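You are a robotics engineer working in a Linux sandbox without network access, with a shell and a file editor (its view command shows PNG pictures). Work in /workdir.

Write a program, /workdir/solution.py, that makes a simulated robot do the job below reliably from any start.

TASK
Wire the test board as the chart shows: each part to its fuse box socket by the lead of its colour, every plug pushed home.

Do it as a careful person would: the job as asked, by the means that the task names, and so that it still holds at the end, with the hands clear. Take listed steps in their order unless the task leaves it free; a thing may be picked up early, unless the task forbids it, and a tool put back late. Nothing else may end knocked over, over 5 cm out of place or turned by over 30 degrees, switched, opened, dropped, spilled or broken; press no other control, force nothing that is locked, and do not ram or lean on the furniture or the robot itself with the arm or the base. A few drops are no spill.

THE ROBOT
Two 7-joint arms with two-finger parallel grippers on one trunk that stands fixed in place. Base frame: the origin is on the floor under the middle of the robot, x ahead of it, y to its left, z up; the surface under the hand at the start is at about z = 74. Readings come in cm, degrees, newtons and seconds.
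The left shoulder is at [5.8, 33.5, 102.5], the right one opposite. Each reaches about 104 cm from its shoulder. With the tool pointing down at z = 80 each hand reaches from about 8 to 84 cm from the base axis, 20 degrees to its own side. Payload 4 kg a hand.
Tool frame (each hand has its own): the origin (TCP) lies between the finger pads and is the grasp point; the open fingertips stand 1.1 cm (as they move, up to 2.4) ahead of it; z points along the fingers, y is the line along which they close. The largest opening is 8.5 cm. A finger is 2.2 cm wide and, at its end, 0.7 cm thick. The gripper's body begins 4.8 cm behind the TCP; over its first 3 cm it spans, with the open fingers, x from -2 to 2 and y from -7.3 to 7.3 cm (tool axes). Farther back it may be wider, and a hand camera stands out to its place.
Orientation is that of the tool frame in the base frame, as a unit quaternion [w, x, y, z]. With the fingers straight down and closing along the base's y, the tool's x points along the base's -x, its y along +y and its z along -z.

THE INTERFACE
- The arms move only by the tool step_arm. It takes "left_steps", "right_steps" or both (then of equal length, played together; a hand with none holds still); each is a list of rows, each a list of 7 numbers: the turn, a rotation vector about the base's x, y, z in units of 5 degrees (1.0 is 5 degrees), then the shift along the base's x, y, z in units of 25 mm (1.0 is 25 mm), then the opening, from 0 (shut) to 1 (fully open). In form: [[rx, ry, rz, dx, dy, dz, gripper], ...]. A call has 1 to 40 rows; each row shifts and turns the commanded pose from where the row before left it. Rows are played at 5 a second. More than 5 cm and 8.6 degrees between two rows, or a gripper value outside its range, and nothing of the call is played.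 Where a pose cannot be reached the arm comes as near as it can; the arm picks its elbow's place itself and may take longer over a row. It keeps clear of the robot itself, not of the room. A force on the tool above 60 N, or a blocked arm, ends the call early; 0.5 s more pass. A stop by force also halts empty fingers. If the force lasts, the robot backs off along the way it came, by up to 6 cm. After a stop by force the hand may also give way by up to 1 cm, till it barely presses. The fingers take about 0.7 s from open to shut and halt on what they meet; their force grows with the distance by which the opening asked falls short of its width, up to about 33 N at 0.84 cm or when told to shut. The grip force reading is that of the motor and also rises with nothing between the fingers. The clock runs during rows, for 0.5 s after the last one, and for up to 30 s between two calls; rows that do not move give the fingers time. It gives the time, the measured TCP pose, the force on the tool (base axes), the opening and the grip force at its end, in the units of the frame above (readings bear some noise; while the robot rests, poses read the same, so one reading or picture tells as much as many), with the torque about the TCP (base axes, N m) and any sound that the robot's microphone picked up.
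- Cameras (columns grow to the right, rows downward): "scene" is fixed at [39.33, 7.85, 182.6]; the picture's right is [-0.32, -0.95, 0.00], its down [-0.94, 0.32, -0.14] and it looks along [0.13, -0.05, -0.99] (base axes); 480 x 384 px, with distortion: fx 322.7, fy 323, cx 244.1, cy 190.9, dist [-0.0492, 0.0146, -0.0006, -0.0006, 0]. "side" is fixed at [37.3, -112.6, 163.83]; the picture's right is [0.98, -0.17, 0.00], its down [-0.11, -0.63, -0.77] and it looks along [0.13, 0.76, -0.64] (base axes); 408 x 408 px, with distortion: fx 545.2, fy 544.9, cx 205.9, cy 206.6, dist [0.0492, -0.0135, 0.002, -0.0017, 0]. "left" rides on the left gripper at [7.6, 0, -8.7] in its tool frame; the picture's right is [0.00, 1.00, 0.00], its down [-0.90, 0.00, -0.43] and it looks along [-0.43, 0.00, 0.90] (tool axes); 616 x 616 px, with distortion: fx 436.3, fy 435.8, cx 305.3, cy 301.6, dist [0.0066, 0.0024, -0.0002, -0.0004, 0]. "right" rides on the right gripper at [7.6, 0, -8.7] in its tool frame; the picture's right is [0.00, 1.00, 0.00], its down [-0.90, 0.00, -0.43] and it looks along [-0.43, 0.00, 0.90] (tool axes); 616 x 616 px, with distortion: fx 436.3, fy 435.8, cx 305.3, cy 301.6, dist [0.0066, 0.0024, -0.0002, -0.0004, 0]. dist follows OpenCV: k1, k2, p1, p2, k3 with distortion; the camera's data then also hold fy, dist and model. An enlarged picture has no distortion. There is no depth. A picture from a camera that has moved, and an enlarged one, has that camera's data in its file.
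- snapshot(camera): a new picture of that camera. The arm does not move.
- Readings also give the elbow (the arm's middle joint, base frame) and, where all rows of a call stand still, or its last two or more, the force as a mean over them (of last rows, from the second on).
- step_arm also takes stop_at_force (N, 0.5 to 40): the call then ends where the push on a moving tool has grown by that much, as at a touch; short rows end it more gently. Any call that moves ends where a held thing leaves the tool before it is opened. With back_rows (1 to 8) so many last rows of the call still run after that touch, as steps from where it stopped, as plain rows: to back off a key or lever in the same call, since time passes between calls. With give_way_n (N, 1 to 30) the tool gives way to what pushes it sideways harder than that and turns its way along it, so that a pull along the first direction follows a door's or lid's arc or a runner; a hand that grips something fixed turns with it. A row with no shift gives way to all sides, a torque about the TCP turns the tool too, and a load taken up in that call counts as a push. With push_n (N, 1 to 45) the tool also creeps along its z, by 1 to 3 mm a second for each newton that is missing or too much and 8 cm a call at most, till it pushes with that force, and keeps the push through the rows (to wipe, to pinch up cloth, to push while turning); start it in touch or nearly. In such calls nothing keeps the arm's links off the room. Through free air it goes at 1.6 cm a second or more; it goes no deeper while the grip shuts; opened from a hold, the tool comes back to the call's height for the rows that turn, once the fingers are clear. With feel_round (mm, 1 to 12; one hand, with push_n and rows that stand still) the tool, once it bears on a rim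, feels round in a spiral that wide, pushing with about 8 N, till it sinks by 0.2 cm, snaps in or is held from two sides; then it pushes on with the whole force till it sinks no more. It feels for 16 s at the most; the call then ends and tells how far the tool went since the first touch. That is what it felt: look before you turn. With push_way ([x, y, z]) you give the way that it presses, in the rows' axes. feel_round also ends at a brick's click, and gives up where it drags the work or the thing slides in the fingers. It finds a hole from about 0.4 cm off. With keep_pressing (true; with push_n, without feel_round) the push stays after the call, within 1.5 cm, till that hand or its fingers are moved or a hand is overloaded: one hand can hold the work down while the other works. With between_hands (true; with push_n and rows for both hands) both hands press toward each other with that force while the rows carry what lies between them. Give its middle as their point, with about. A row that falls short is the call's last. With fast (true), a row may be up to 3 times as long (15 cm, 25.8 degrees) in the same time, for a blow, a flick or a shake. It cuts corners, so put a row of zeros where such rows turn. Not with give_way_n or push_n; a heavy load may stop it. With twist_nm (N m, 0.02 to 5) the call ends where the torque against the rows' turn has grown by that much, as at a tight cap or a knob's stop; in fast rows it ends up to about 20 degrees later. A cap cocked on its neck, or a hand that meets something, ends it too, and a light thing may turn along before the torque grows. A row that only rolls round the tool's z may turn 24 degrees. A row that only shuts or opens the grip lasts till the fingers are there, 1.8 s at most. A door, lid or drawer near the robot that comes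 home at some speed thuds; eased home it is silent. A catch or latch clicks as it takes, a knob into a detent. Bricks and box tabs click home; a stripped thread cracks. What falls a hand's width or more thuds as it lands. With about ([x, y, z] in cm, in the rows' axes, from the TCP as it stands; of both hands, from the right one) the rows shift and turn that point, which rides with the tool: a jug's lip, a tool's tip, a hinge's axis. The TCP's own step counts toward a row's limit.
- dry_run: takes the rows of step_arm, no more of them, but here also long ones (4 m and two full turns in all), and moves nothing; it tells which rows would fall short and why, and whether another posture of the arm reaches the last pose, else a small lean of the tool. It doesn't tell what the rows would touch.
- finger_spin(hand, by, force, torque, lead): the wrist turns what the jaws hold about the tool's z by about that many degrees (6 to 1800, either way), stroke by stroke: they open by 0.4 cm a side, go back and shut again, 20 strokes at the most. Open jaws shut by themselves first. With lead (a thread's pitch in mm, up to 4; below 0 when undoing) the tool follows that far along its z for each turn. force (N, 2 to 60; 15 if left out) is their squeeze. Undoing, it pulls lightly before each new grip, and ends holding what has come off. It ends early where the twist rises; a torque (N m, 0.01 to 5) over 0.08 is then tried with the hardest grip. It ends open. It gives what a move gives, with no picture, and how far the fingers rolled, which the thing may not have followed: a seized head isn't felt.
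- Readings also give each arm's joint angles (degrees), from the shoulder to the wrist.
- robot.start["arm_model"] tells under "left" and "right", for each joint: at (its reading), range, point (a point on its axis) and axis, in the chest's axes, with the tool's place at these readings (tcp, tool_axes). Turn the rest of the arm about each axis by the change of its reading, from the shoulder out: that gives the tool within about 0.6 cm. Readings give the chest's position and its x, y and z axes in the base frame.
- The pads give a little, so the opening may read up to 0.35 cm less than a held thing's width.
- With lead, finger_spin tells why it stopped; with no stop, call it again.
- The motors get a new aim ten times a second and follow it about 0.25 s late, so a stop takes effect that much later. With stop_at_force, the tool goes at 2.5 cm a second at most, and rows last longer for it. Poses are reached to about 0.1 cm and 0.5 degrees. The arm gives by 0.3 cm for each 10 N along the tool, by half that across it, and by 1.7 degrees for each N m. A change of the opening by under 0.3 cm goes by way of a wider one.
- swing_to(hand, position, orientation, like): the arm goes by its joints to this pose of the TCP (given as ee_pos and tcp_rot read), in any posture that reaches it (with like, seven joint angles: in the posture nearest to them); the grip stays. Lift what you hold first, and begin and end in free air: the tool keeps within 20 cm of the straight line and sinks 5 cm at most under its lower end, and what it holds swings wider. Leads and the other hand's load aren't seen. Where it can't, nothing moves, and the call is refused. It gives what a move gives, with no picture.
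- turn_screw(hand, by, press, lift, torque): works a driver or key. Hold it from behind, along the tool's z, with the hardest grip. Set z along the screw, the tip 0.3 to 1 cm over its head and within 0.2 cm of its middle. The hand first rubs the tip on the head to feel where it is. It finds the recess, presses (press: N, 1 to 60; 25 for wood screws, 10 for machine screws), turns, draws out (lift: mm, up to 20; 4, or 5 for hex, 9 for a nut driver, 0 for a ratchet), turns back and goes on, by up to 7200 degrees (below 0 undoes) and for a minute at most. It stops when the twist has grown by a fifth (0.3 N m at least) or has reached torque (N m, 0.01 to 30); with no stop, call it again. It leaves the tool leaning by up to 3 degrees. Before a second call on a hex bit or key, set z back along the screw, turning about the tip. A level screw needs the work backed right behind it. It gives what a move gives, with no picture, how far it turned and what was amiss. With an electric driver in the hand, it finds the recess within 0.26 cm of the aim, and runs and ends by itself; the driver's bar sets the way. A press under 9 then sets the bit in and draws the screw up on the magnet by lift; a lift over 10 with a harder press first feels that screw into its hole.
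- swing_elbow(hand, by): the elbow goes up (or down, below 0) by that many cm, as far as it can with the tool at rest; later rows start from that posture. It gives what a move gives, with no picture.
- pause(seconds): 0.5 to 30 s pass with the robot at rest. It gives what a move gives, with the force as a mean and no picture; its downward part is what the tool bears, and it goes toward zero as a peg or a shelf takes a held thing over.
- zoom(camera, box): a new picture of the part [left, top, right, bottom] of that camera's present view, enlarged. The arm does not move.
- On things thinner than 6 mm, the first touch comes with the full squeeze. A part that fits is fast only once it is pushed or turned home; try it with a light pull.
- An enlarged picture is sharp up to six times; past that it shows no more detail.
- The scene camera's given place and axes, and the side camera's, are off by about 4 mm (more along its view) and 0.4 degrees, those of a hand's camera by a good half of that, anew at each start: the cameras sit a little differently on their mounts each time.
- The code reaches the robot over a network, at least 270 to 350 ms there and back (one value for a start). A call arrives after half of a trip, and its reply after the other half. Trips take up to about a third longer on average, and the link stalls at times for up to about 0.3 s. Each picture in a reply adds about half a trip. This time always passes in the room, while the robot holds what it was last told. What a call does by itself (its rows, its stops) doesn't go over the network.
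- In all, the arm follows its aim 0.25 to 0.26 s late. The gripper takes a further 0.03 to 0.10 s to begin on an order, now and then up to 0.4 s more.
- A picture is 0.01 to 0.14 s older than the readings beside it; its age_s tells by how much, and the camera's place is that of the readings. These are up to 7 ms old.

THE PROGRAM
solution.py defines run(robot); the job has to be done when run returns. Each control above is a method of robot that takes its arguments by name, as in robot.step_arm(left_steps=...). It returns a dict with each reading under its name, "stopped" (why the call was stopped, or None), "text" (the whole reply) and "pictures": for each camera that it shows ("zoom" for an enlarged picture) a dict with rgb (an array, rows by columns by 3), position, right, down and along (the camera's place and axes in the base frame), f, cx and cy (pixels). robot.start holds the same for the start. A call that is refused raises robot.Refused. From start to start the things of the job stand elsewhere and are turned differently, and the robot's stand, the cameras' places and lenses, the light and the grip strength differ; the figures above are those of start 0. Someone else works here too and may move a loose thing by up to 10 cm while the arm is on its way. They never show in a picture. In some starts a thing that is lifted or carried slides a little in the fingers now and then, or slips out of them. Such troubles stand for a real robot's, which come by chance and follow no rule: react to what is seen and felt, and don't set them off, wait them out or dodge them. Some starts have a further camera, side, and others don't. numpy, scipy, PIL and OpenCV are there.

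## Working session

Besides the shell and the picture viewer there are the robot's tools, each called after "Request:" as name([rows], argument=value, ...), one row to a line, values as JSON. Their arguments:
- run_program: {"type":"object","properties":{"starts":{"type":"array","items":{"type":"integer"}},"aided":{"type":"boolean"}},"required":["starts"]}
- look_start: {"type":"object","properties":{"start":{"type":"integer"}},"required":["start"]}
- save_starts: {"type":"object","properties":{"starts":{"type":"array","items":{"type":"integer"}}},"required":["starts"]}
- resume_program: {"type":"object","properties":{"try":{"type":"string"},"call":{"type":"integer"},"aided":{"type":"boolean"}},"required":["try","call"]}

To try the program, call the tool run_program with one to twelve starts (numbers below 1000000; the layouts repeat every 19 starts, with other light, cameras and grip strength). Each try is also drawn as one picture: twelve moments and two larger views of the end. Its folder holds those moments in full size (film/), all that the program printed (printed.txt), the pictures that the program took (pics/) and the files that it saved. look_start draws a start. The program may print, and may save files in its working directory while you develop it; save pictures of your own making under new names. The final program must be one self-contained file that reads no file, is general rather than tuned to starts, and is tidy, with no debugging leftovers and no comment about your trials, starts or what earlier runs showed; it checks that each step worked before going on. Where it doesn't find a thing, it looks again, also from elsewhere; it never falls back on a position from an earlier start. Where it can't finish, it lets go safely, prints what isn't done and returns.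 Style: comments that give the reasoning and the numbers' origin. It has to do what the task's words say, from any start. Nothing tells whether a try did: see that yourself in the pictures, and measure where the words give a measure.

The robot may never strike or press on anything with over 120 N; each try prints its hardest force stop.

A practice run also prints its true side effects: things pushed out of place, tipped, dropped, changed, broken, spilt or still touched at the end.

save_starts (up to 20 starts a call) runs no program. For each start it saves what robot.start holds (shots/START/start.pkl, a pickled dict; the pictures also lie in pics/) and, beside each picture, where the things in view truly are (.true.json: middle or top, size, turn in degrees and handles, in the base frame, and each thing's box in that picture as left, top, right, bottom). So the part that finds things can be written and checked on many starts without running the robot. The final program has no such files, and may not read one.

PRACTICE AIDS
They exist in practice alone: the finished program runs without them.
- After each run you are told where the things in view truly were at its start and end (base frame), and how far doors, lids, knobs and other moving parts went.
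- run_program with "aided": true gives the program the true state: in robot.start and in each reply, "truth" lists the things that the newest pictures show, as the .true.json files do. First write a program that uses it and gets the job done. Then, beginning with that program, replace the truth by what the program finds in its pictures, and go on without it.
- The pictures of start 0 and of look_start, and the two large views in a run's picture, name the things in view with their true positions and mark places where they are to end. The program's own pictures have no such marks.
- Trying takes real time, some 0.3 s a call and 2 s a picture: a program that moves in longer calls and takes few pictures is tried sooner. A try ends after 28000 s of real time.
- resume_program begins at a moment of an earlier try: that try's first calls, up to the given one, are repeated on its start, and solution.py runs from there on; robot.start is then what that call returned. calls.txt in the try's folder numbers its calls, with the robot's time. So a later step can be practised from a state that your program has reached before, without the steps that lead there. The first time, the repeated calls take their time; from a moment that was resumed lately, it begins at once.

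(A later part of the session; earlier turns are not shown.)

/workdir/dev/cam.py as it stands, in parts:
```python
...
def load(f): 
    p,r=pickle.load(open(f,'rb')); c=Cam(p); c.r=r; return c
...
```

```bash
mkdir -p /workdir/src && cd /workdir && cat > src/10_head.py <<'EOF'
"""Wire the test board as its chart shows.

The sockets face up and the plugs lie flat, so each plug is taken slantwise
from its cable side: a quarter turn then stands it pin down with the hand
still above it and the hand camera looking at the pin.

Lengths are in cm, angles in radians unless a name or comment says degrees.
"""
import cv2
import numpy as np
from scipy.optimize import least_squares, linear_sum_assignment, minimize
from scipy.spatial.transform import Rotation

HANDS = ("left", "right")
SIDE = {"left": 1.0, "right": -1.0}
OTHER = {"left": "right", "right": "left"}
UP = np.array([0.0, 0.0, 1.0])
TABLE_Z = 74.0      # the task's figure; the survey of the board refines it
FULL_OPEN = 8.5     # the task's largest opening

# A plug, measured in enlarged hand pictures. Its place is the middle of its body.
BODY_LENGTH, BODY_RADIUS = 2.7, 0.65
PIN_LENGTH = 0.9
BOOT_LENGTH, BOOT_RADII = 0.9, (0.40, 0.27)
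CABLE_RADIUS = 0.175
TIP_AHEAD = BODY_LENGTH / 2 + PIN_LENGTH
BOOT_BEHIND = BODY_LENGTH / 2 + BOOT_LENGTH
# There are 30.5 cm of cable from boot to boot; its two end bends use up the rest.
TETHER = 26.0

# The board, triangulated from hand pictures. Its own frame starts on the table
# under the middle fuse socket; x runs to the parts, y to the left.
FUSE_TOP, TERMINAL_TOP, PLATE_TOP = 3.6, 3.0, 0.2
SOCKETS = np.array([[0.0, 4.0 * k, FUSE_TOP] for k in (2, 1, 0, -1, -2)]
                   + [[8.6, 12.5 * k, TERMINAL_TOP] for k in (2, 1, 0, -1, -2)])
FUSES, TERMINALS = range(5), range(5, 10)
SOCKET_RADIUS = 0.3
# Boxes are (x0, x1, y0, y1, top).
PLATE = (-4.9, 24.4, -32.3, 32.3, PLATE_TOP)
FUSE_BOX = (-3.7, 1.7, -10.4, 10.4, FUSE_TOP)
FUSE_LUGS = (-2.2, 0.6, -12.8, 12.8, 0.8)
BLOCKS = [(5.3, 9.9, y - 4.1, y + 4.1, TERMINAL_TOP) for y in SOCKETS[5:, 1]]
PARTS = (14.5, 26.0, -32.3, 32.3, 14.0)     # as tall as the headlamp throughout
CHART_ZONE = (24.5, 60.0, -45.0, 45.0, 28.0)
TABLE_AREA = (-25.0, 50.0, -65.0, 65.0)

# Hue bands in degrees, after the table has been balanced to grey; the limits
# lie midway between the colours of the leads.
HUES = {"red": (-25, 13), "orange": (13, 38), "yellow": (38, 75),
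        "green": (105, 165), "blue": (200, 245)}


class Failed(Exception):
    """A step did not work; the caller may look again and try anew."""


def unit(v):
    v = np.asarray(v, float)
    return v / np.linalg.norm(v, axis=-1, keepdims=True)


def turn(axis, angle):
    return Rotation.from_rotvec(unit(axis) * angle).as_matrix()


def heading(angle):
    return np.array([np.cos(angle), np.sin(angle), 0.0])


def angle_between(a, b):
    """The angle of the turn that takes frame a to frame b (also for stacks)."""
    return np.arccos(np.clip(((a * b).sum((-1, -2)) - 1) / 2, -1, 1))


def grid(xs, ys, z):
    x, y = np.meshgrid(xs, ys, indexing="ij")
    return np.stack([x, y, np.full_like(x, z)], -1)


EOF
cat > src/20_view.py <<'EOF'
# ---------------------------------------------------------------- pictures

class View:
    """A picture with its camera, corrected by that camera's calibration."""

    def __init__(self, picture, fix=np.zeros(6), gains=np.ones(3)):
        self.picture, self.gains = picture, gains
        self.rgb = np.asarray(picture["rgb"])
        axes = np.array([picture[k] for k in ("right", "down", "along")], float)
        self.place = np.asarray(picture["position"], float) + fix[3:] @ axes
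        self.axes = Rotation.from_rotvec(fix[:3]).as_matrix() @ axes
        self.focal = np.array([picture["f"], picture.get("fy", picture["f"])], float)
        # The camera data put a pixel's middle at half-integers, arrays at integers.
        self.centre = np.array([picture["cx"], picture["cy"]], float) - 0.5
        self.dist = np.asarray(picture.get("dist", np.zeros(5)), float)
        self.hidden = np.zeros(self.rgb.shape[:2], np.uint8)   # covered by the hand itself
        self._colours = None

    def project(self, points):
        local = (np.asarray(points, float) - self.place) @ self.axes.T
        depth = np.maximum(local[..., 2], 0.1)
        x, y = np.clip(local[..., 0] / depth, -3, 3), np.clip(local[..., 1] / depth, -3, 3)
        k1, k2, p1, p2, k3 = self.dist
        r2 = x * x + y * y
        radial = 1 + r2 * (k1 + r2 * (k2 + r2 * k3))
        return np.stack([x * radial + 2 * p1 * x * y + p2 * (r2 + 2 * x * x),
                         y * radial + p1 * (r2 + 2 * y * y) + 2 * p2 * x * y],
                        -1) * self.focal + self.centre

    def rays(self, pixels):
        flat = (np.asarray(pixels, float).reshape(-1, 1, 2) - self.centre) / self.focal
        ideal = cv2.undistortPoints(flat, np.eye(3), self.dist).reshape(-1, 2)
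        return unit(np.c_[ideal, np.ones(len(ideal))] @ self.axes)

    def on_level(self, pixels, z):
        rays = self.rays(pixels)
        return self.place + rays * ((z - self.place[2]) / np.minimum(rays[:, 2], -1e-3))[:, None]

    def sample(self, image, points, border=0):
        """The values of an image of this view at a 2-D array of points in space."""
        uv = self.project(points).astype(np.float32)
        return cv2.remap(image, uv[..., 0], uv[..., 1], cv2.INTER_LINEAR,
                         borderMode=cv2.BORDER_CONSTANT, borderValue=border)

    def sees(self, points):
        points = np.asarray(points, float)
        rows = points.reshape(1, -1, 3) if points.ndim < 3 else points
        return self.sample(self.hidden, rows, 255).reshape(points.shape[:-1]) == 0

    def hide(self, solids):
        """Mark what lies behind these convex solids (arrays of corners) as unseen."""
        for corners in solids:
            if ((corners - self.place) @ self.axes[2]).min() > 1:
                outline = cv2.convexHull(self.project(corners).round().astype(np.int32))
                cv2.fillConvexPoly(self.hidden, outline, 255)
        margin = 2 * int(self.focal[0] * 0.02) + 1     # 0.25 cm at the fingers' distance
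        self.hidden = cv2.dilate(self.hidden, np.ones((margin, margin), np.uint8))

    def grey(self):
        return self.rgb.astype(np.float32).mean(2)

    def colours(self):
        """For each lead colour, how surely (0 to 1) each pixel shows it."""
        if self._colours is None:
            rgb = cv2.GaussianBlur(self.rgb.astype(np.float32), (0, 0), 0.6)
            rgb *= self.gains.astype(np.float32)
            hue = (cv2.cvtColor(rgb / 255, cv2.COLOR_RGB2HSV)[..., 0] + 60) % 360 - 60
            # Adding 15 grey levels keeps the grain of black things from counting as colour.
            saturation = (rgb.max(2) - rgb.min(2)) / (rgb.max(2) + 15)
            vivid = np.clip((saturation - 0.22) / 0.28, 0, 1) * (self.hidden == 0)
            self._colours = {name: (vivid * ((hue >= low) & (hue < high))).astype(np.float32)
                             for name, (low, high) in HUES.items()}
        return self._colours


EOF
cat > src/30_arm.py <<'EOF'
# ---------------------------------------------------------------- the robot's shape

def euler_zyz(frames, sign):
    """The z-y-z angles of a stack of frames, with the middle angle of the given sign."""
    return np.stack([np.arctan2(sign * frames[:, 1, 2], sign * frames[:, 0, 2]),
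                     sign * np.arccos(np.clip(frames[:, 2, 2], -1, 1)),
                     np.arctan2(sign * frames[:, 2, 1], -sign * frames[:, 2, 0])], 1)


class Arm:
    """The kinematics of one arm, from the model that the start gives."""

    def __init__(self, start, hand):
        model = start["arm_model"][hand]
        chest, axes = np.array(start["chest position"]), np.array(start["chest axes"])
        self.side = SIDE[hand]
        self.at, self.limits = np.radians(model["at"]), np.radians(model["range"])
        self.points = np.array(model["point"]) @ axes + chest
        self.axes = unit(np.array(model["axis"]) @ axes)
        self.tcp = np.array(model["tcp"]) @ axes + chest
        self.tool = (np.array(model["tool_axes"]) @ axes).T
        # With all joints at zero the arm stands upright, its axes along z and y in turn.
        tcp, tool, points, spin = (v[0] for v in self.forward(np.zeros((1, 7))))
        self.signs = np.sign(spin[:, 1] + spin[:, 2])
        self.upright_tool = tool
        self.shoulder = np.r_[points[0, :2], points[1, 2]]
        self.lengths = np.diff([points[1, 2], points[3, 2], points[5, 2], tcp[2]])

    def forward(self, q):
        """For rows of joint angles: the TCP, the tool frame, the joints' points and axes."""
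        frame, shift = np.tile(np.eye(3), (len(q), 1, 1)), np.zeros((len(q), 3))
        points, axes = np.empty((2, len(q), 7, 3))
        for i in range(7):
            points[:, i], axes[:, i] = frame @ self.points[i] + shift, frame @ self.axes[i]
            cross = np.cross(np.eye(3), self.axes[i])
            angle = (q[:, i] - self.at[i])[:, None, None]
            frame = frame @ (np.eye(3) + np.sin(angle) * cross + (1 - np.cos(angle)) * cross @ cross)
            shift = points[:, i] - frame @ self.points[i]
        return frame @ self.tcp + shift, frame @ self.tool, points, axes

    def settle(self, q, place, frame=None):
        """Change rows of joint angles the least to put the TCP (and the tool frame) right."""
        for _ in range(8):
            tcp, tool, points, axes = self.forward(q)
            error, jacobian = (place - tcp) / 30, np.cross(axes, tcp[:, None] - points) / 30
            if frame is None:
                jacobian[:, 4:] *= 0.3      # leave the wrist, and so the tool's turn, nearly alone
            else:
                twist = Rotation.from_matrix(frame @ tool.transpose(0, 2, 1)).as_rotvec()
                error, jacobian = np.c_[error, twist], np.concatenate([jacobian, axes], 2)
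            gram = jacobian.transpose(0, 2, 1) @ jacobian + 2e-3 * np.eye(error.shape[1])
            step = (jacobian @ np.linalg.solve(gram, error[..., None]))[..., 0]
            if frame is None:
                step[:, 4:] *= 0.3
            q = q + np.clip(step, -0.3, 0.3)
        return q

    def strain(self, q):
        """How awkward rows of joint angles are; infinite where they will not do."""
        room = np.degrees(np.minimum(q - self.limits[:, 0], self.limits[:, 1] - q))
        elbow = self.forward(q)[2][:, 3]
        outward = elbow[:, 1] * self.side
        cost = (np.clip(1 - room / 30, 0, None) ** 2).sum(1) * 3
        # A straight wrist or an upright upper arm makes small tool moves into large joint moves.
        cost += 3 * np.clip(1 - np.abs(np.degrees(q[:, 5])) / 25, 0, None) ** 2
        cost += 3 * np.clip(1 - np.abs(np.degrees(q[:, 1])) / 15, 0, None) ** 2
        # The elbow stays up, off the other arm's side and off the room's side wall.
        cost += (np.clip(118 - elbow[:, 2], 0, None) / 15) ** 2
        cost += (np.clip(15 - outward, 0, None) / 12) ** 2 + (np.clip(outward - 58, 0, None) / 8) ** 2
        return np.where((room.min(1) < 5) | (elbow[:, 2] < 96) | (outward < -6), np.inf, cost)

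    def postures(self, place, frame):
        """Usable joint angles for a tool pose, over the elbow's circle and both wrist flips."""
        upper, fore, hand = self.lengths
        reach = place - hand * frame[:, 2] - self.shoulder
        span = np.linalg.norm(reach)
        along = (upper ** 2 - fore ** 2 + span ** 2) / (2 * span)
        if span > upper + fore - 1 or abs(along) >= upper:
            return np.empty((0, 7)), np.empty(0)
        across = unit(np.cross(UP, reach))
        swivel = np.radians(np.arange(-96, 97, 8))[:, None]
        out = np.cos(swivel) * np.cross(reach / span, across) + np.sin(swivel) * across
        elbow = along * reach / span + np.sqrt(upper ** 2 - along ** 2) * out
        first, second = elbow / upper, (reach - elbow) / fore
        hinge = self.signs[3] * unit(np.cross(first, second))
        bend = self.signs[3] * np.arccos(np.clip((first * second).sum(1), -1, 1))
        shoulder = euler_zyz(np.stack([np.cross(hinge, first), hinge, first], 2), self.signs[1])
        forearm = np.stack([np.cross(hinge, second), hinge, second], 2)
        wrist = forearm.transpose(0, 2, 1) @ frame @ self.upright_tool.T
        q = np.vstack([np.c_[shoulder, bend, euler_zyz(wrist, sign)] for sign in (1, -1)])
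        q = self.settle(q * self.signs, place, frame)    # takes up the links' 1 cm side offsets
        cost = self.strain(q)
        good = np.isfinite(cost) & (np.linalg.norm(self.forward(q)[0] - place, axis=1) < 0.2)
        return q[good], cost[good]


def fingertip_ahead(opening):
    """The fingertips ride on a circle: 1.1 cm ahead of the TCP when open, 2.4 when shut."""
    return np.sqrt(7.6 ** 2 - (opening / 2) ** 2) - 5.2


def gripper_solids(opening):
    """The gripper as convex solids in the tool frame, from pictures by the other hand.

    Returns the two fingers' solids and those of the rest.
    """
    def solid(*sections):
        return np.array([[x, y, z] for z, xs, ys in sections for x in xs for y in ys], float)

    tip, half = fingertip_ahead(opening), opening / 2
    fingers, rest = [], []
    for s in (1, -1):
        fingers.append(solid((tip, (-1.1, 1.1), (s * half, s * (half + 0.7))),
                             (tip - 3.8, (-1.1, 1.1), (s * half, s * (half + 0.7)))))
        fingers.append(solid((tip - 0.3, (-0.7, 0.7), (s * half, s * (half + 1.1))),
                             (tip - 3.8, (-0.9, 0.9), (s * half, s * (half + 1.7)))))
        rest.append(solid((tip - 3.7, (-1.4, 1.4), (s * half, s * (half + 1.9))),
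                          (tip - 5.2, (-1.8, 1.8), (s * half, s * (half + 2.7)))))
        rest.append(solid((tip - 5.2, (-1.4, 1.4), (s * half, s * (half + 2.7))),
                          (-7.8, (-1.4, 1.4), (s * 0.7, s * 7.3))))
    rest.append(solid((-6.0, (-2.0, 2.0), (-3.0, 3.0)), (-11.0, (-3.3, 3.3), (-4.0, 4.0))))
    rest.append(solid((-8.4, (-5.5, -2.0), (-2.0, 2.0)), (-14.0, (-5.5, -2.0), (-2.0, 2.0))))
    camera = [[x, y, z] for x, z in ((6.4, -9.4), (9.1, -8.3), (10.3, -10.8), (7.6, -12.0))
              for y in (-1.5, 1.5)]
    rest.append(np.array(camera))
    rest.append(solid((-14.0, (0.0, 8.0), (-4.7, 4.7)), (-18.0, (0.0, 8.0), (-4.7, 4.7))))
    return fingers, rest


def outline_points(solids):
    """The corners of solids and the points halfway between any two corners of each."""
    return np.unique(np.vstack([((s[:, None] + s[None]) / 2).reshape(-1, 3) for s in solids]), axis=0)


class Board:
    """Where the board stands, and what there is to keep clear of."""

    def __init__(self, x, y, table_z, yaw):
        self.origin, self.yaw = np.array([x, y, table_z]), yaw
        self.frame = turn(UP, yaw)
        self.sockets = self.to_base(SOCKETS)
        self.filled = {}        # socket number -> colour of the plug that stands in it

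    def to_base(self, points):
        return np.asarray(points, float) @ self.frame.T + self.origin

    def to_board(self, points):
        return (np.asarray(points, float) - self.origin) @ self.frame

    def floor(self, points):
        """The height of what a loose plug would rest on at these points."""
        x, y, _ = np.moveaxis(self.to_board(points), -1, 0)
        tops = [top * ((x > x0) & (x < x1) & (y > y0) & (y < y1))
                for x0, x1, y0, y1, top in [PLATE, FUSE_LUGS, FUSE_BOX] + BLOCKS]
        return self.origin[2] + np.max(tops, axis=0)

    def clearance(self, points, but=None, table=True):
        """The distance from points to the nearest fixed thing or standing plug."""
        boxes = [FUSE_BOX, FUSE_LUGS, PARTS, CHART_ZONE] + BLOCKS
        for k in self.filled:
            if k != but:
                x, y, z = SOCKETS[k]
                boxes.append((x - BODY_RADIUS, x + BODY_RADIUS, y - BODY_RADIUS, y + BODY_RADIUS,
                              z + BODY_LENGTH + BOOT_LENGTH + 1.0))
        x, y, z = np.moveaxis(self.to_board(points), -1, 0)
        nearest = z - PLATE_TOP if table else np.full(z.shape, np.inf)
        for x0, x1, y0, y1, top in boxes:
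            gaps = np.stack([np.maximum(x0 - x, x - x1), np.maximum(y0 - y, y - y1), z - top])
            outside = np.sqrt((np.maximum(gaps, 0) ** 2).sum(0))
            nearest = np.minimum(nearest, outside + np.minimum(gaps.max(0), 0))
        return nearest


def arm_spheres(arm, q):
    """Middles of spheres, 5 cm in radius, that cover the arm from shoulder to gripper."""
    tcp, _, points, _ = arm.forward(q)
    links = ((points[:, 1], points[:, 3], np.linspace(0.2, 1, 5)),
             (points[:, 3], points[:, 5], np.linspace(0.2, 1, 5)),
             (points[:, 5], tcp, np.linspace(0.14, 0.55, 4)))
    return np.concatenate([a[:, None] + (b - a)[:, None] * s[:, None] for a, b, s in links], 1)


EOF
cat > src/40_rig.py <<'EOF'
# ---------------------------------------------------------------- moving

class Rig:
    """The robot, with its readings, camera calibration and checked moves."""

    def __init__(self, robot):
        self.robot, self.state = robot, robot.start
        self.arms = {h: Arm(robot.start, h) for h in HANDS}
        self.aim = {h: self.pose(h) for h in HANDS}     # rows start from the commanded pose
        self.grip = {h: 1.0 for h in HANDS}
        self.fix, self.gains = {}, {}
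        self.mounts, self.lens = {}, {}
        for hand in HANDS:
            view, (place, frame) = View(robot.start["pictures"][hand]), self.pose(hand)
            self.mounts[hand] = (view.place - place) @ frame, view.axes @ frame
        self.board = None
        self.heard = []

    def call(self, name, **arguments):
        reply = getattr(self.robot, name)(**arguments)
        self.state = {**self.state, **reply}
        if reply.get("heard"):
            self.heard.append(str(reply["heard"]))
        return reply

    def pose(self, hand):
        w, x, y, z = self.state[hand + "_tcp_rot"]
        return np.array(self.state[hand + "_ee_pos"], float), Rotation.from_quat([x, y, z, w]).as_matrix()

    def joints(self, hand):
        return np.radians(self.state[hand + "_joint angles"])

    def opening(self, hand):
        return float(self.state[hand + "_grip_width"])

    def force(self, hand):
        """The force on the tool, as a mean over a short rest."""
        return np.array(self.call("pause", seconds=0.5)[hand + "_mean force"], float)

    # -- pictures

    def view_of(self, camera, picture):
        view = View(picture, self.fix.get(camera, np.zeros(6)), self.gains.get(camera, np.ones(3)))
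        if camera in HANDS:
            place, frame = self.pose(camera)
            fingers, rest = gripper_solids(min(self.opening(camera), FULL_OPEN))
            view.hide([solid @ frame.T + place for solid in fingers + rest[:5]])
        return view

    def look(self, camera):
        view = self.view_of(camera, self.call("snapshot", camera=camera)["pictures"][camera])
        self.lens[camera] = view
        return view

    def enlarge(self, camera, middle, size):
        """An enlarged square of the camera's view, kept within the picture."""
        height, width = self.robot.start["pictures"][camera]["rgb"].shape[:2]
        left, top = np.clip(np.asarray(middle) - size / 2, 0, [width - size, height - size])
        box = [int(left), int(top), int(left) + int(size), int(top) + int(size)]
        return self.view_of(camera, self.call("zoom", camera=camera, box=box)["pictures"]["zoom"])

    def camera_pose(self, hand, eye, target, azimuth):
        """The tool pose that puts the camera at eye with target a little above mid-picture,
        clear of the fingers, and the picture's lower edge toward the azimuth."""
        along = unit(target - eye)
        ahead = heading(azimuth) + UP * np.hypot(*along[:2]) * np.sign(along @ heading(azimuth))
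        right = unit(np.cross(ahead, along))
        axes = np.array([right, np.cross(along, right), along])
        axes = axes @ turn(right, np.radians(-10)).T
        place, mount = self.mounts[hand]
        frame = axes.T @ mount
        return eye - frame @ place, frame

    # -- short, straight moves

    def step(self, hand, place=None, frame=None, opening=None, pace=3.0, rest=0, **options):
        """Move the aim in a straight line, pace cm a row; returns why it stopped, or None."""
        old_place, old_frame = self.aim[hand]
        place = old_place if place is None else np.asarray(place, float)
        frame = old_frame if frame is None else frame
        if opening is not None:
            self.grip[hand] = float(np.clip(opening / FULL_OPEN, 0, 1))
        twist = np.degrees(Rotation.from_matrix(frame @ old_frame.T).as_rotvec())
        count = int(np.clip(np.ceil(max(np.linalg.norm(place - old_place) / pace,
                                        np.linalg.norm(twist) / 6)), 1, 40 - rest))
        row = np.r_[twist / 5, (place - old_place) / 2.5] / count     # the rows' units
        rows = [row.tolist() + [self.grip[hand]]] * count + [[0.0] * 6 + [self.grip[hand]]] * rest
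        try:
            reply = self.call("step_arm", **{hand + "_steps": rows}, **options)
        except self.robot.Refused as refusal:
            raise Failed(f"a move was refused: {refusal}") from None
        stopped = reply["stopped"] or next((str(v) for k, v in reply.items() if "out of reach" in k), None)
        self.aim[hand] = self.pose(hand) if stopped else (place, frame)
        return stopped

    def shift(self, hand, by, **options):
        return self.step(hand, self.aim[hand][0] + np.asarray(by, float), **options)

    # -- long moves, planned in joint angles

    def room_along(self, hand, q):
        """How far the arm keeps from everything else at rows of joint angles."""
        arm, other = self.arms[hand], OTHER[hand]
        tcp, tool, _, _ = arm.forward(q)
        fingers, rest = gripper_solids(min(self.opening(hand), FULL_OPEN))
        corners = np.vstack(fingers + rest) @ tool.transpose(0, 2, 1) + tcp[:, None]
        spheres = arm_spheres(arm, q)
        if self.board is None:      # until the board is found, keep over its tallest part
            room = np.minimum(corners[..., 2].min(1), spheres[..., 2].min(1) - 5) - TABLE_Z - PARTS[4]
        else:
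            room = np.minimum(self.board.clearance(corners).min(1),
                              self.board.clearance(spheres).min(1) - 7)
        theirs = arm_spheres(self.arms[other], self.joints(other)[None])[0]
        theirs = np.vstack([theirs, self.pose(other)[0]])
        mine = np.concatenate([spheres, tcp[:, None]], 1)
        apart = np.linalg.norm(mine[:, :, None] - theirs, axis=3).min((1, 2))
        # The trunk's shelf reaches to x = 19 below the shoulders.
        trunk = np.maximum(corners[..., 0] - 21, corners[..., 2] - 104).min(1)
        return np.min([room, apart - 17, trunk], axis=0)

    def route(self, hand, goal, through=None, start=None):
        """Joint angles along a clear way to the goal, or None.

        The joints move evenly, and are then bent so that the TCP passes through
        the given points or, lacking these, over an arch just high enough.
        """
        arm = self.arms[hand]
        start = self.joints(hand) if start is None else start
        share = np.linspace(0, 1, 33)
        even = start + share[:, None] * (goal - start)
        ends = arm.forward(even[[0, -1]])[0]
        if through is None:
            line = ends[0] + share[:, None] * (ends[1] - ends[0])
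            tracks = [None] + [line + UP * rise * np.sin(np.pi * share)[:, None] ** 0.6
                               for rise in (0, 7, 14, 22)]
        else:
            knots = np.vstack([ends[0], *through, ends[1]])
            gone = np.r_[0, np.cumsum(np.linalg.norm(np.diff(knots, axis=0), axis=1) + 0.01)]
            tracks = [np.stack([np.interp(share * gone[-1], gone, v) for v in knots.T], 1)]
        # Near its ends a way need keep no more room than the ends themselves have.
        at_ends = self.room_along(hand, even[[0, -1]])
        wanted = np.minimum(3.0, np.minimum(at_ends[0] - 0.5 + 25 * share,
                                            at_ends[1] - 0.5 + 25 * (1 - share)))
        for track in tracks:
            q = even if track is None else arm.settle(even, track)
            tcp = arm.forward(q)[0]
            if track is not None and np.linalg.norm(tcp - track, axis=1).max() > 1:
                continue
            within = ((q > arm.limits[:, 0] + 0.03) & (q < arm.limits[:, 1] - 0.03))[1:].all()
            if within and np.abs(tcp[:, 1]).max() < 68 and (self.room_along(hand, q) >= wanted).all():
                return q
        return None

    def swing(self, hand, q, pose=None):
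        place, frame = pose or (v[0] for v in self.arms[hand].forward(q[None])[:2])
        x, y, z, w = Rotation.from_matrix(frame).as_quat()
        try:
            reply = self.call("swing_to", hand=hand, position=place.tolist(),
                              orientation=[w, x, y, z], like=np.degrees(q).tolist())
        except self.robot.Refused as refusal:
            raise Failed(f"a swing was refused: {refusal}") from None
        self.aim[hand] = self.pose(hand) if reply["stopped"] else (place, frame)
        if reply["stopped"]:
            raise Failed(f"a swing was stopped: {reply['stopped']}")

    def follow(self, hand, way, pose, slack=2.0):
        """Swing along a route in the fewest legs that keep the TCP within slack of it."""
        arm = self.arms[hand]
        tcp = arm.forward(way)[0]
        here = 0
        while here < len(way) - 1:
            for there in range(len(way) - 1, here, -1):
                share = np.linspace(0, 1, there - here + 1)[:, None]
                leg = arm.forward(way[here] + share * (way[there] - way[here]))[0]
                chord = tcp[here] + share * (tcp[there] - tcp[here])
                # swing_to itself allows 20 cm off the chord and 5 cm under its lower end.
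                if (np.linalg.norm(leg - tcp[here:there + 1], axis=1).max() < slack
                        and np.linalg.norm(leg - chord, axis=1).max() < 16
                        and leg[:, 2].min() > chord[:, 2].min() - 3.5):
                    break
            self.swing(hand, way[there], pose if there == len(way) - 1 else None)
            here = there

    def go(self, hand, place, frame, like=None):
        """Bring the empty hand to a pose, in an easy posture (or one like the given)."""
        options, cost = self.arms[hand].postures(place, frame)
        if like is None:
            cost = cost + 0.5 * np.linalg.norm(options - self.joints(hand), axis=1)
        else:
            cost = np.linalg.norm(options - like, axis=1)
        refusals = 0
        for goal in options[np.argsort(cost)[:12 if like is None else 2]]:
            if self.room_along(hand, goal[None])[0] < 0.5:
                continue
            way = self.route(hand, goal)
            if way is not None:
                try:
                    return self.follow(hand, way, (place, frame))
                except Failed:
                    refusals += 1
                    if refusals == 3:
                        raise
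        raise Failed(f"no clear way for the {hand} hand")

    def lean_forward(self, hand):
        """Put the shoulder on its forward branch, where its first joint is mid-range.

        With the upper arm upright, joints 1 and 3 can trade half a turn
        without moving the hand.
        """
        q = self.joints(hand)
        if q[1] > 0:
            return
        total = (q[0] - q[2] + np.pi) % (2 * np.pi) - np.pi     # these two joints turn oppositely
        behind = np.r_[q[0], -0.05, q[2], np.radians(75), q[4:]]
        ahead = np.r_[total / 2, 0.05, -total / 2, behind[3:]]
        for goal in (behind, ahead):
            way = self.joints(hand) + np.linspace(0, 1, 33)[:, None] * (goal - self.joints(hand))
            self.follow(hand, way, None)

    def park(self, hand):
        """Out to the hand's own side, clear of the other arm's work and of the scene camera."""
        place = np.array([36.0, 50.0 * SIDE[hand], 104.0])
        if np.linalg.norm(self.pose(hand)[0] - place) > 3:
            # Turned a little, so that the last joint is well inside its range.
            self.go(hand, place, turn(UP, np.radians(50) * SIDE[hand]) @ np.diag([-1.0, 1.0, -1.0]))


EOF
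cat > dev/build.sh <<'EOF'
#!/bin/bash
# usage: build.sh [extra dev files...]
cd /workdir; cat src/*.py "$@" > solution.py; python3 -m py_compile solution.py
EOF
chmod +x dev/build.sh
cat > dev/load.py <<'EOF'
import glob,pickle,json,time
for _f in sorted(glob.glob('/workdir/src/*.py')): exec(compile(open(_f).read(),_f,'exec'))
np.set_printoptions(precision=2, suppress=True, linewidth=160)
def shot(i): return pickle.load(open(f'/workdir/shots/{i}/start.pkl','rb'))
def pic(path):
    d=json.load(open(path[:-4]+'.json')); d['rgb']=cv2.imread(path)[...,::-1].copy(); return d
class Fake:
    class Refused(Exception): pass
    def __init__(s,start): s.start=start; s.st=dict(start); s.arms={h:Arm(start,h) for h in HANDS}; s.n=0
    def swing_to(s,hand,position,orientation,like):
        s.n+=1; s.st.update({hand+'_ee_pos':position,hand+'_tcp_rot':orientation,hand+'_joint angles':like,'stopped':None}); print('   swing',hand,np.array(position),np.round(like)); return dict(s.st)
EOF
python3 - <<'EOF'
exec(open('dev/load.py').read())
for i in (0,1,7,11,2):
    print(i); rig=Rig(Fake(shot(i))); t=time.time()
    for h in HANDS:
        print(rig.arms[h].signs,rig.arms[h].lengths, rig.mounts[h][0])
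        rig.lean_forward(h); rig.park(h)
    print(time.time()-t)
rig=Rig(Fake(shot(0))); v=rig.view_of('right',shot(0)['pictures']['right']); im=v.rgb.copy(); im[v.hidden>0,0]+=60; cv2.imwrite('v/m.png',im[...,::-1])
print(rig.camera_pose('left',np.array([50,0,100.]),np.array([60,0,74.]),0))
EOF
```

```text
0
[-1.  1.  1.  1.  1.  1.  1.] [42.07 31.44 30.95] [ 7.62  0.03 -8.79]
   swing left [ 36.  50. 104.] [-89.  25. -83. 100.  25.  78. 131.]
[ 1.  1. -1.  1. -1.  1. -1.] [42.07 31.44 30.95] [ 7.75 -0.07 -8.76]
   swing right [ 36. -50. 104.] [-83.  15. -66. 100.  14.  74. 144.]
0.0229034423828125
1
[-1.  1.  1.  1.  1.  1.  1.] [42.08 31.44 30.95] [ 7.53 -0.04 -8.77]
   swing left [ 40.78  19.45 128.74] [133.  -3.  78.  75.  42. 102. 131.]
   swing left [ 40.72  19.72 127.59] [ 27.   3. -27.  75.  42. 102. 131.]
   swing left [ 36.  50. 104.] [-83.  15. -66. 100.  14.  74. 144.]
[ 1.  1. -1.  1. -1.  1. -1.] [42.07 31.44 30.95] [ 7.45  0.04 -8.77]
   swing right [ 36. -50. 104.] [-83.  15. -66. 100.  14.  74. 144.]
0.02660989761352539
7
[-1.  1.  1.  1.  1.  1.  1.] [42.07 31.43 30.95] [ 7.56  0.07 -8.78]
   swing left [ 44.29  18.   129.94] [137.  -3.  84.  75.  44.  94. 128.]
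   swing left [ 44.22  18.35 128.79] [ 27.   3. -27.  75.  44.  94. 128.]
   swing left [ 36.  50. 104.] [-83.  15. -66. 100.  14.  74. 144.]
[ 1.  1. -1.  1. -1.  1. -1.] [42.07 31.44 30.95] [ 7.57  0.15 -8.76]
   swing right [ 36. -50. 104.] [-83.  15. -66. 100.  14.  74. 144.]
0.025943994522094727
11
[-1.  1.  1.  1.  1.  1.  1.] [42.08 31.43 30.95] [ 7.6  -0.03 -8.81]
   swing left [ 36.  50. 104.] [  32.   42.  111.  103.  -39.   94. -148.]
[ 1.  1. -1.  1. -1.  1. -1.] [42.08 31.44 30.95] [ 7.62 -0.17 -8.76]
   swing right [ 36. -50. 104.] [-83.  15. -66. 100.  14.  74. 144.]
0.02296733856201172
2
[-1.  1.  1.  1.  1.  1.  1.] [42.08 31.44 30.95] [ 7.54  0.01 -8.77]
   swing left [ 36.  50. 104.] [-83.  15. -66. 100.  14.  74. 144.]
[ 1.  1. -1.  1. -1.  1. -1.] [42.08 31.44 30.95] [ 7.58  0.16 -8.76]
   swing right [ 36. -50. 104.] [  32.   42.  111.  103.  -39.   94. -148.]
0.024523258209228516
(array([58.43, -0.04, 91.98]), array([[-1. ,  0. ,  0.1],
       [ 0. ,  1. ,  0. ],
       [-0.1,  0. , -1. ]]))
```

View /workdir/v/m.png

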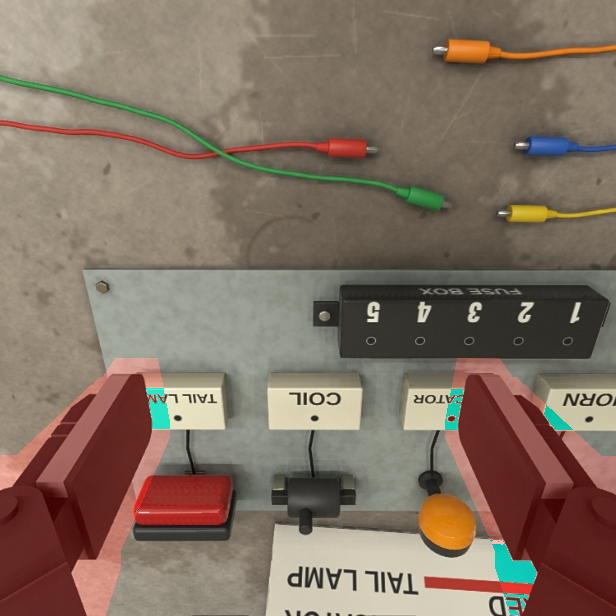

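```bash
cd /workdir && python3 - <<'EOF'
s=open('src/40_rig.py').read()
a=s.index('    def camera_pose'); b=s.index('    # -- short, straight')
s=s[:a]+'''    def camera_pose(self, hand, target, distance, azimuth, slant):
        """The tool pose from which the hand's camera looks at target, toward the azimuth
        and slanted from the vertical (both in degrees)."""
        azimuth, slant = np.radians([azimuth, slant])
        right = np.cross(UP, heading(azimuth))
        # Aiming 10 degrees past the target keeps it in the half that the fingers leave free.
        sight, along = (heading(azimuth) * np.sin(a) - UP * np.cos(a) for a in (slant, slant + 0.175))
        place, mount = self.mounts[hand]
        frame = np.array([right, np.cross(along, right), along]).T @ mount
        return target - distance * sight - frame @ place, frame

    def look_from(self, hand, target, stands):
        """A picture of target from the first (distance, azimuth, slant) that is within reach."""
        for stand in stands:
            try:
                self.go(hand, *self.camera_pose(hand, target, *stand))
                return self.look(hand)
            except Failed:
                continue
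        raise Failed(f"the {hand} hand reaches no place to look from")

'''+s[b:]
s=s.replace("        self.mounts, self.lens = {}, {}\n","        self.mounts = {}\n").replace('''        view = self.view_of(camera, self.call("snapshot", camera=camera)["pictures"][camera])
        self.lens[camera] = view
        return view
''','''        return self.view_of(camera, self.call("snapshot", camera=camera)["pictures"][camera])
''')
open('src/40_rig.py','w').write(s)
EOF
cat > src/50_survey.py <<'EOF'
# ---------------------------------------------------------------- the board and the chart

def find_board(views):
    """The board's rough place: five pale blocks and a dark bar, each unlike all around it."""
    cell = 0.4
    xs, ys = np.arange(15, 105, cell), np.arange(-75, 75, cell)

    def contrast(image, seen, box, sign):
        depth, width = int((box[1] - box[0]) / cell), int((box[3] - box[2]) / cell)
        inside = cv2.blur(image, (width - 1, depth - 1))
        ends, sides = cv2.blur(image, (width, 2)), cv2.blur(image, (2, depth))
        around = [np.roll(ends, s * (depth // 2 + 3), 0) for s in (1, -1)]
        around += [np.roll(sides, s * (width // 2 + 3), 1) for s in (1, -1)]
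        weakest = np.sort([sign * (inside - a) for a in around], axis=0)[:2].mean(0)
        return np.clip(weakest, 0, 0.25) * 4 * seen

    def at(score, box):
        return np.roll(score, [-round((box[0] + box[1]) / 2 / cell),
                               -round((box[2] + box[3]) / 2 / cell)], (0, 1))

    best = (0.0, None)
    for yaw in np.radians([0, 3, -3, 6, -6, 9, -9, 12, -12, 15, -15]):
        points = grid(xs, ys, TABLE_Z + TERMINAL_TOP) @ turn(UP, yaw).T
        maps = [(np.log(v.sample(v.grey(), points) + 10), v.sees(points)) for v in views]
        block = np.max([contrast(*m, BLOCKS[0], 1) for m in maps], axis=0)
        bar = np.max([contrast(*m, FUSE_BOX, -1) for m in maps], axis=0)
        score = cv2.GaussianBlur(sum(at(block, b) for b in BLOCKS) + 2 * at(bar, FUSE_BOX), (0, 0), 1.5) / 7
        if score.max() > best[0]:
            x, y, _ = points[np.unravel_index(score.argmax(), score.shape)]
            best = (score.max(), Board(x, y, TABLE_Z, yaw))
    if best[0] < 0.35:
        raise Failed("the board is not in view")
    return best[1]


def find_sockets(view, board, reach):
    """Pixels of the sockets that a view shows, each within reach of where it is expected."""
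    cell = 0.03
    span = np.arange(-18, 19) * cell
    radius = np.hypot(*np.meshgrid(span, span))
    ring = np.exp(-((radius - SOCKET_RADIUS) / 0.06) ** 2).astype(np.float32)   # bright, on black
    dot = np.clip((radius - SOCKET_RADIUS) / 0.1, -0.5, 0.5).astype(np.float32)  # dark, on cream
    steps = int(reach / cell)
    patch = grid(*[np.arange(-steps - 18, steps + 19) * cell] * 2, 0.0)
    grey, scores = view.grey(), {}
    for k, socket in enumerate(board.sockets):
        if view.sees(socket + patch[::10, ::10]).all():
            scores[k] = cv2.matchTemplate(view.sample(grey, socket + patch),
                                          ring if k in FUSES else dot, cv2.TM_CCOEFF_NORMED)
    if not scores:
        return {}
    # All sockets of a view are off by about the same, which tells them from letters and glints.
    near = np.ones((21, 21), np.uint8)
    together = cv2.GaussianBlur(sum(cv2.dilate(s, near) for s in scores.values()), (0, 0), 5)
    common = np.zeros(together.shape, np.uint8)
    common[np.unravel_index(together.argmax(), together.shape)] = 1
    found = {}
    for k, score in scores.items():
        score = score * cv2.dilate(common, near, iterations=2)
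        if score.max() > 0.55:
            weights = np.clip(score - 0.9 * score.max(), 0, None)
            offset = (patch[18:-18, 18:-18] * weights[..., None]).sum((0, 1)) / weights.sum()
            found[k] = view.project(board.sockets[k] + offset)
    return found


def adjust(board, sightings):
    """Fit the board's place and both hand cameras' mounting errors to sightings of sockets.

    sightings are (hand, picture, {socket: pixel}). Returns the board, the
    cameras' corrections and the typical miss in pixels.
    """
    spread = np.tile([0.004] * 3 + [0.25] * 3, 2)   # the task's figures for a hand camera

    def misses(v):
        sockets, fixes = Board(*v[:4]).sockets, dict(zip(HANDS, v[4:].reshape(2, 6)))
        return np.concatenate([(View(picture, fixes[hand]).project(sockets[list(found)])
                                - list(found.values())).ravel()
                               for hand, picture, found in sightings if found])

    # A socket's middle is found to about 0.4 px.
    fit = least_squares(lambda v: np.r_[misses(v) / 0.4, v[4:] / spread],
                        np.r_[board.origin, board.yaw, np.zeros(12)], loss="soft_l1",
                        x_scale=np.r_[1, 1, 1, 0.02, spread])
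    return Board(*fit.x[:4]), dict(zip(HANDS, fit.x[4:].reshape(2, 6))), np.median(np.abs(misses(fit.x)))


def grey_gains(view, board):
    """Channel gains that make the table in front of the board grey for this camera."""
    points = board.to_base(grid(np.arange(-23, -5.0), np.arange(-55, 55.0), 0.0))
    colour = np.median(view.sample(view.rgb, points)[view.sees(points)], axis=0)
    return colour.mean() / colour


def glyph(patch, dark):
    """Lettering cut to its bounds and scaled to one size, so that two can be correlated."""
    paper = np.percentile(patch, 80 if dark else 20)
    ink = np.clip((patch - paper) / (np.percentile(patch, 1 if dark else 99) - paper + 1e-3), 0, 1)
    count, labels, stats, _ = cv2.connectedComponentsWithStats((ink > 0.5).astype(np.uint8))
    # Letters are tall and clear of the patch's rim; edges, holes and specks are not.
    inner = [i for i in range(1, count) if min(stats[i, :2]) > 0
             and (stats[i, :2] + stats[i, 2:4] < patch.shape[::-1]).all()]
    if not inner:
        return None
    rows, columns = np.nonzero(np.isin(labels, [i for i in inner if stats[i, 3] > 0.7 * stats[inner, 3].max()]))
    cut = ink[rows.min():rows.max() + 1, columns.min():columns.max() + 1].astype(np.float32)
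    cut = cv2.GaussianBlur(cv2.resize(cut, (128 if dark else 20, 24), interpolation=cv2.INTER_AREA), (0, 0), 1.3)
    return unit((cut - cut.mean()).ravel())


def read_labels(views, board):
    """The lettering beside each socket, from every view that shows it whole."""
    labels = {k: [] for k in range(10)}
    for view in views:
        for k, (x, y, z) in enumerate(SOCKETS):
            far, near, half = (-0.7, -3.65, 1.6) if k in FUSES else (-0.6, -3.2, 4.0)
            points = board.to_base(grid(np.arange(x + far, x + near, -0.03), np.arange(y + half, y - half, -0.03), z))
            if view.sees(points).all():
                shape = glyph(view.sample(view.grey(), points), dark=k in TERMINALS)
                if shape is not None:
                    labels[k].append(shape)
    return labels


def read_chart(view, board):
    """The chart's rows as (colour, the number's lettering, the part's lettering)."""
    # Seen on an upright plane behind the board, the rows are level and read left to right.
    left, high = np.meshgrid(np.arange(40, -40, -0.1), np.arange(36, -14, -0.1))
    plane = board.to_base(np.stack([np.full_like(left, 34.0), left, high], -1))
    grey, bars = view.sample(view.grey(), plane), []
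    for colour, sureness in view.colours().items():
        count, labels = cv2.connectedComponents((view.sample(sureness, plane) > 0.5).astype(np.uint8))
        for i in range(1, count):
            blob = np.argwhere(labels == i)[:, ::-1].astype(np.float32)
            length = np.ptp(blob[:, 0])
            if length > 80 and 4 < len(blob) / length < length / 7:     # over 8 cm long, and thin
                line = np.polyfit(blob[:, 0], blob[:, 1], 1)
                ends = np.percentile(blob[:, 0], [0.5, 99.5])
                bars.append((colour, np.c_[ends, np.polyval(line, ends)]))
    if sorted(colour for colour, _ in bars) != sorted(HUES):
        raise Failed("the chart's five colour bars are not all in view")
    bars.sort(key=lambda bar: bar[1][:, 1].mean())
    # In the chart's own coordinates a bar runs from 0 to 1 and the rows are 1 apart.
    ideal = np.float32([[end, row] for row in range(5) for end in (0, 1)])
    warp, _ = cv2.findHomography(ideal, np.vstack([ends for _, ends in bars]).astype(np.float32))

    def patch(start, stop, row, half):
        uv = np.stack(np.meshgrid(np.arange(start, stop, 0.003), row + np.arange(-half, half, 0.012)), -1)
        uv = cv2.perspectiveTransform(uv.astype(np.float32), warp)
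        return cv2.remap(grey, uv[..., 0], uv[..., 1], cv2.INTER_LINEAR)

    rows = [(colour, glyph(patch(-0.23, -0.05, row, 0.42), dark=False),
             glyph(patch(1.015, 1.95, row, 0.48), dark=True)) for row, (colour, _) in enumerate(bars)]
    if any(shape is None for row in rows for shape in row[1:]):
        raise Failed("the chart's lettering is not all in view")
    return rows


def match_chart(rows, labels):
    """For each colour its fuse socket and its terminal: those lettered like its row."""
    sockets = []
    for column, group in ((1, FUSES), (2, TERMINALS)):
        likeness = np.array([[max([row[column] @ shape for shape in labels[k]], default=0.0)
                              for k in group] for row in rows])
        chosen = linear_sum_assignment(-likeness)[1]
        if (likeness.argmax(1) != chosen).any() or likeness[range(5), chosen].min() < 0.5:
            raise Failed("the chart's lettering does not match the board's")
        sockets.append([group[i] for i in chosen])
    return {row[0]: pair for row, pair in zip(rows, zip(*sockets))}


def survey(rig):
    """Find the board, calibrate the cameras on its sockets and read the chart."""
    views = [rig.view_of(camera, picture) for camera, picture in rig.robot.start["pictures"].items()]
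    for hand in HANDS:
        rig.lean_forward(hand)
        rig.park(hand)
    scene = rig.look("scene")
    try:
        rig.board = find_board([scene] + views)
    except Failed:
        for hand in HANDS:
            views.append(rig.look_from(hand, np.array([60.0, 12 * SIDE[hand], TABLE_Z]),
                                       [(45, 0, 25), (42, -20 * SIDE[hand], 35)]))
            rig.park(hand)
        rig.board = find_board(views)
    rig.gains["scene"] = grey_gains(scene, rig.board)

    # Turning and tilting a hand between pictures tells its camera's offset from the board's.
    sightings = []
    for hand in HANDS:
        s = SIDE[hand]
        for y, stands in ((10, [(32, 0, 12), (30, 0, 25)]),
                          (6, [(24, -65 * s, 48), (24, -45 * s, 48)]),
                          (14, [(27, 35 * s, 5), (27, 25 * s, 15), (27, 10 * s, 20)]),
                          (4, [(22, 0, 50), (22, -15 * s, 50)])):
            try:
                view = rig.look_from(hand, rig.board.to_base([4, y * s, TERMINAL_TOP]), stands)
            except Failed:
                continue
            sightings.append((hand, view))
            if hand not in rig.gains:
                rig.gains[hand] = grey_gains(view, rig.board)
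        rig.park(hand)
    for reach in (1.5, 0.4):
        found = []
        for hand, view in sightings:
            corrected = View(view.picture, rig.fix.get(hand, np.zeros(6)))
            corrected.hidden = view.hidden
            found.append((hand, corrected, find_sockets(corrected, rig.board, reach)))
        if min(sum(len(f) for h, _, f in found if h == hand) for hand in HANDS) < 10:
            raise Failed("too few sockets were seen")
        rig.board, rig.fix, miss = adjust(rig.board, [(h, v.picture, f) for h, v, f in found])
    print(f"board at {rig.board.origin.round(2)}, turned {np.degrees(rig.board.yaw):.1f} degrees; "
          f"sockets fit to {miss:.2f} px")
    if miss > 1.5:
        raise Failed("the sockets do not fit the board")
    labels = read_labels([view for _, view, _ in found], rig.board)

    for hand, distance, azimuth, slant in (("right", 48, 8, 52), ("left", 48, -8, 52),
                                           ("right", 54, 15, 45), ("left", 42, -15, 45)):
        try:
            view = rig.look_from(hand, rig.board.to_base([32, 0, 11]),
                                 [(distance, azimuth, slant), (distance, 2 * azimuth, slant + 6)])
            return match_chart(read_chart(view, rig.board), labels)
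        except Failed as trouble:
            print(f"looking at the chart again: {trouble}")
            rig.park(hand)
    raise Failed("the chart could not be read")


EOF
cat > dev/trace.py <<'EOF'
# dev only: log of calls
_call=Rig.call
def _logged(self,name,**kw):
    t0=self.state['t']
    try: r=_call(self,name,**kw)
    except Exception as e:
        print('      REFUSED',name,e); raise
    self.ncall=getattr(self,'ncall',0)+1
    h=kw.get('hand') or next((k[:-6] for k in kw if k.endswith('_steps')),None)
    s=''
    if h: s=f"{h[0].upper()} {r[h+'_ee_pos']} J {np.round(r[h+'_joint angles']).astype(int).tolist()} w {r[h+'_grip_width']} F {r.get(h+'_mean force',r[h+'_ft_force'])}"
    if name=='swing_to': s+=' dJ %.0f'%np.abs(np.array(kw['like'])-r[h+'_joint angles']).max()
    print(f"      #{self.ncall} t={r['t']} {name[:5]} {kw.get('camera','')} {s} {(r['stopped'] or '')[:60]} {r.get('heard','')} {' '.join(k for k in r if 'reach' in k)}")
    return r
Rig.call=_logged
EOF
cat > dev/e5.py <<'EOF'
def run(robot):
    rig=Rig(robot)
    print(survey(rig)); print(rig.fix, rig.gains)
EOF
python3 - <<'EOF'
exec(open('dev/load.py').read())
for i in range(19):
    rig=Rig(Fake(shot(i))); t=time.time()
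    b=find_board([rig.view_of(c,p) for c,p in shot(i)['pictures'].items()]); print(i,b.origin,b.yaw,'%.1f'%(time.time()-t),end=' | ')
EOF
dev/build.sh dev/trace.py dev/e5.py
```

```text
0 [62.2 -4.6 74. ] 0.0 0.9 | 1 [57.   0.2 74. ] 0.0 0.9 | 2 [52.2 -9.8 74. ] 0.0 0.9 | 3 [57.4  5.4 74. ] 0.0 0.9 | 4 [62.2  0.2 74. ] 0.0 0.9 | 5 [52.6  0.2 74. ] 0.0 0.9 | 6 [52.2  0.6 74. ] 0.0 0.9 | 7 [57.   0.2 74. ] 0.0 0.9 | 8 [52.2 -5.  74. ] 0.0 0.9 | 9 [52.6 -0.2 74. ] 0.0 1.0 | 10 [57.8 -9.4 74. ] 0.0 0.9 | 11 [47.  10.6 74. ] 0.0 0.9 | 12 [61.8 -4.6 74. ] 0.0 0.9 | 13 [51.8 10.2 74. ] 0.0 0.9 | 14 [57.4  0.2 74. ] 0.0 0.9 | 15 [52.2  0.6 74. ] 0.0 0.9 | 16 [ 52.2 -10.2  74. ] 0.0 0.9 | 17 [67.4 -5.4 74. ] 0.0 0.9 | 18 [63.  -9.4 74. ] 0.0 0.9 | 
```

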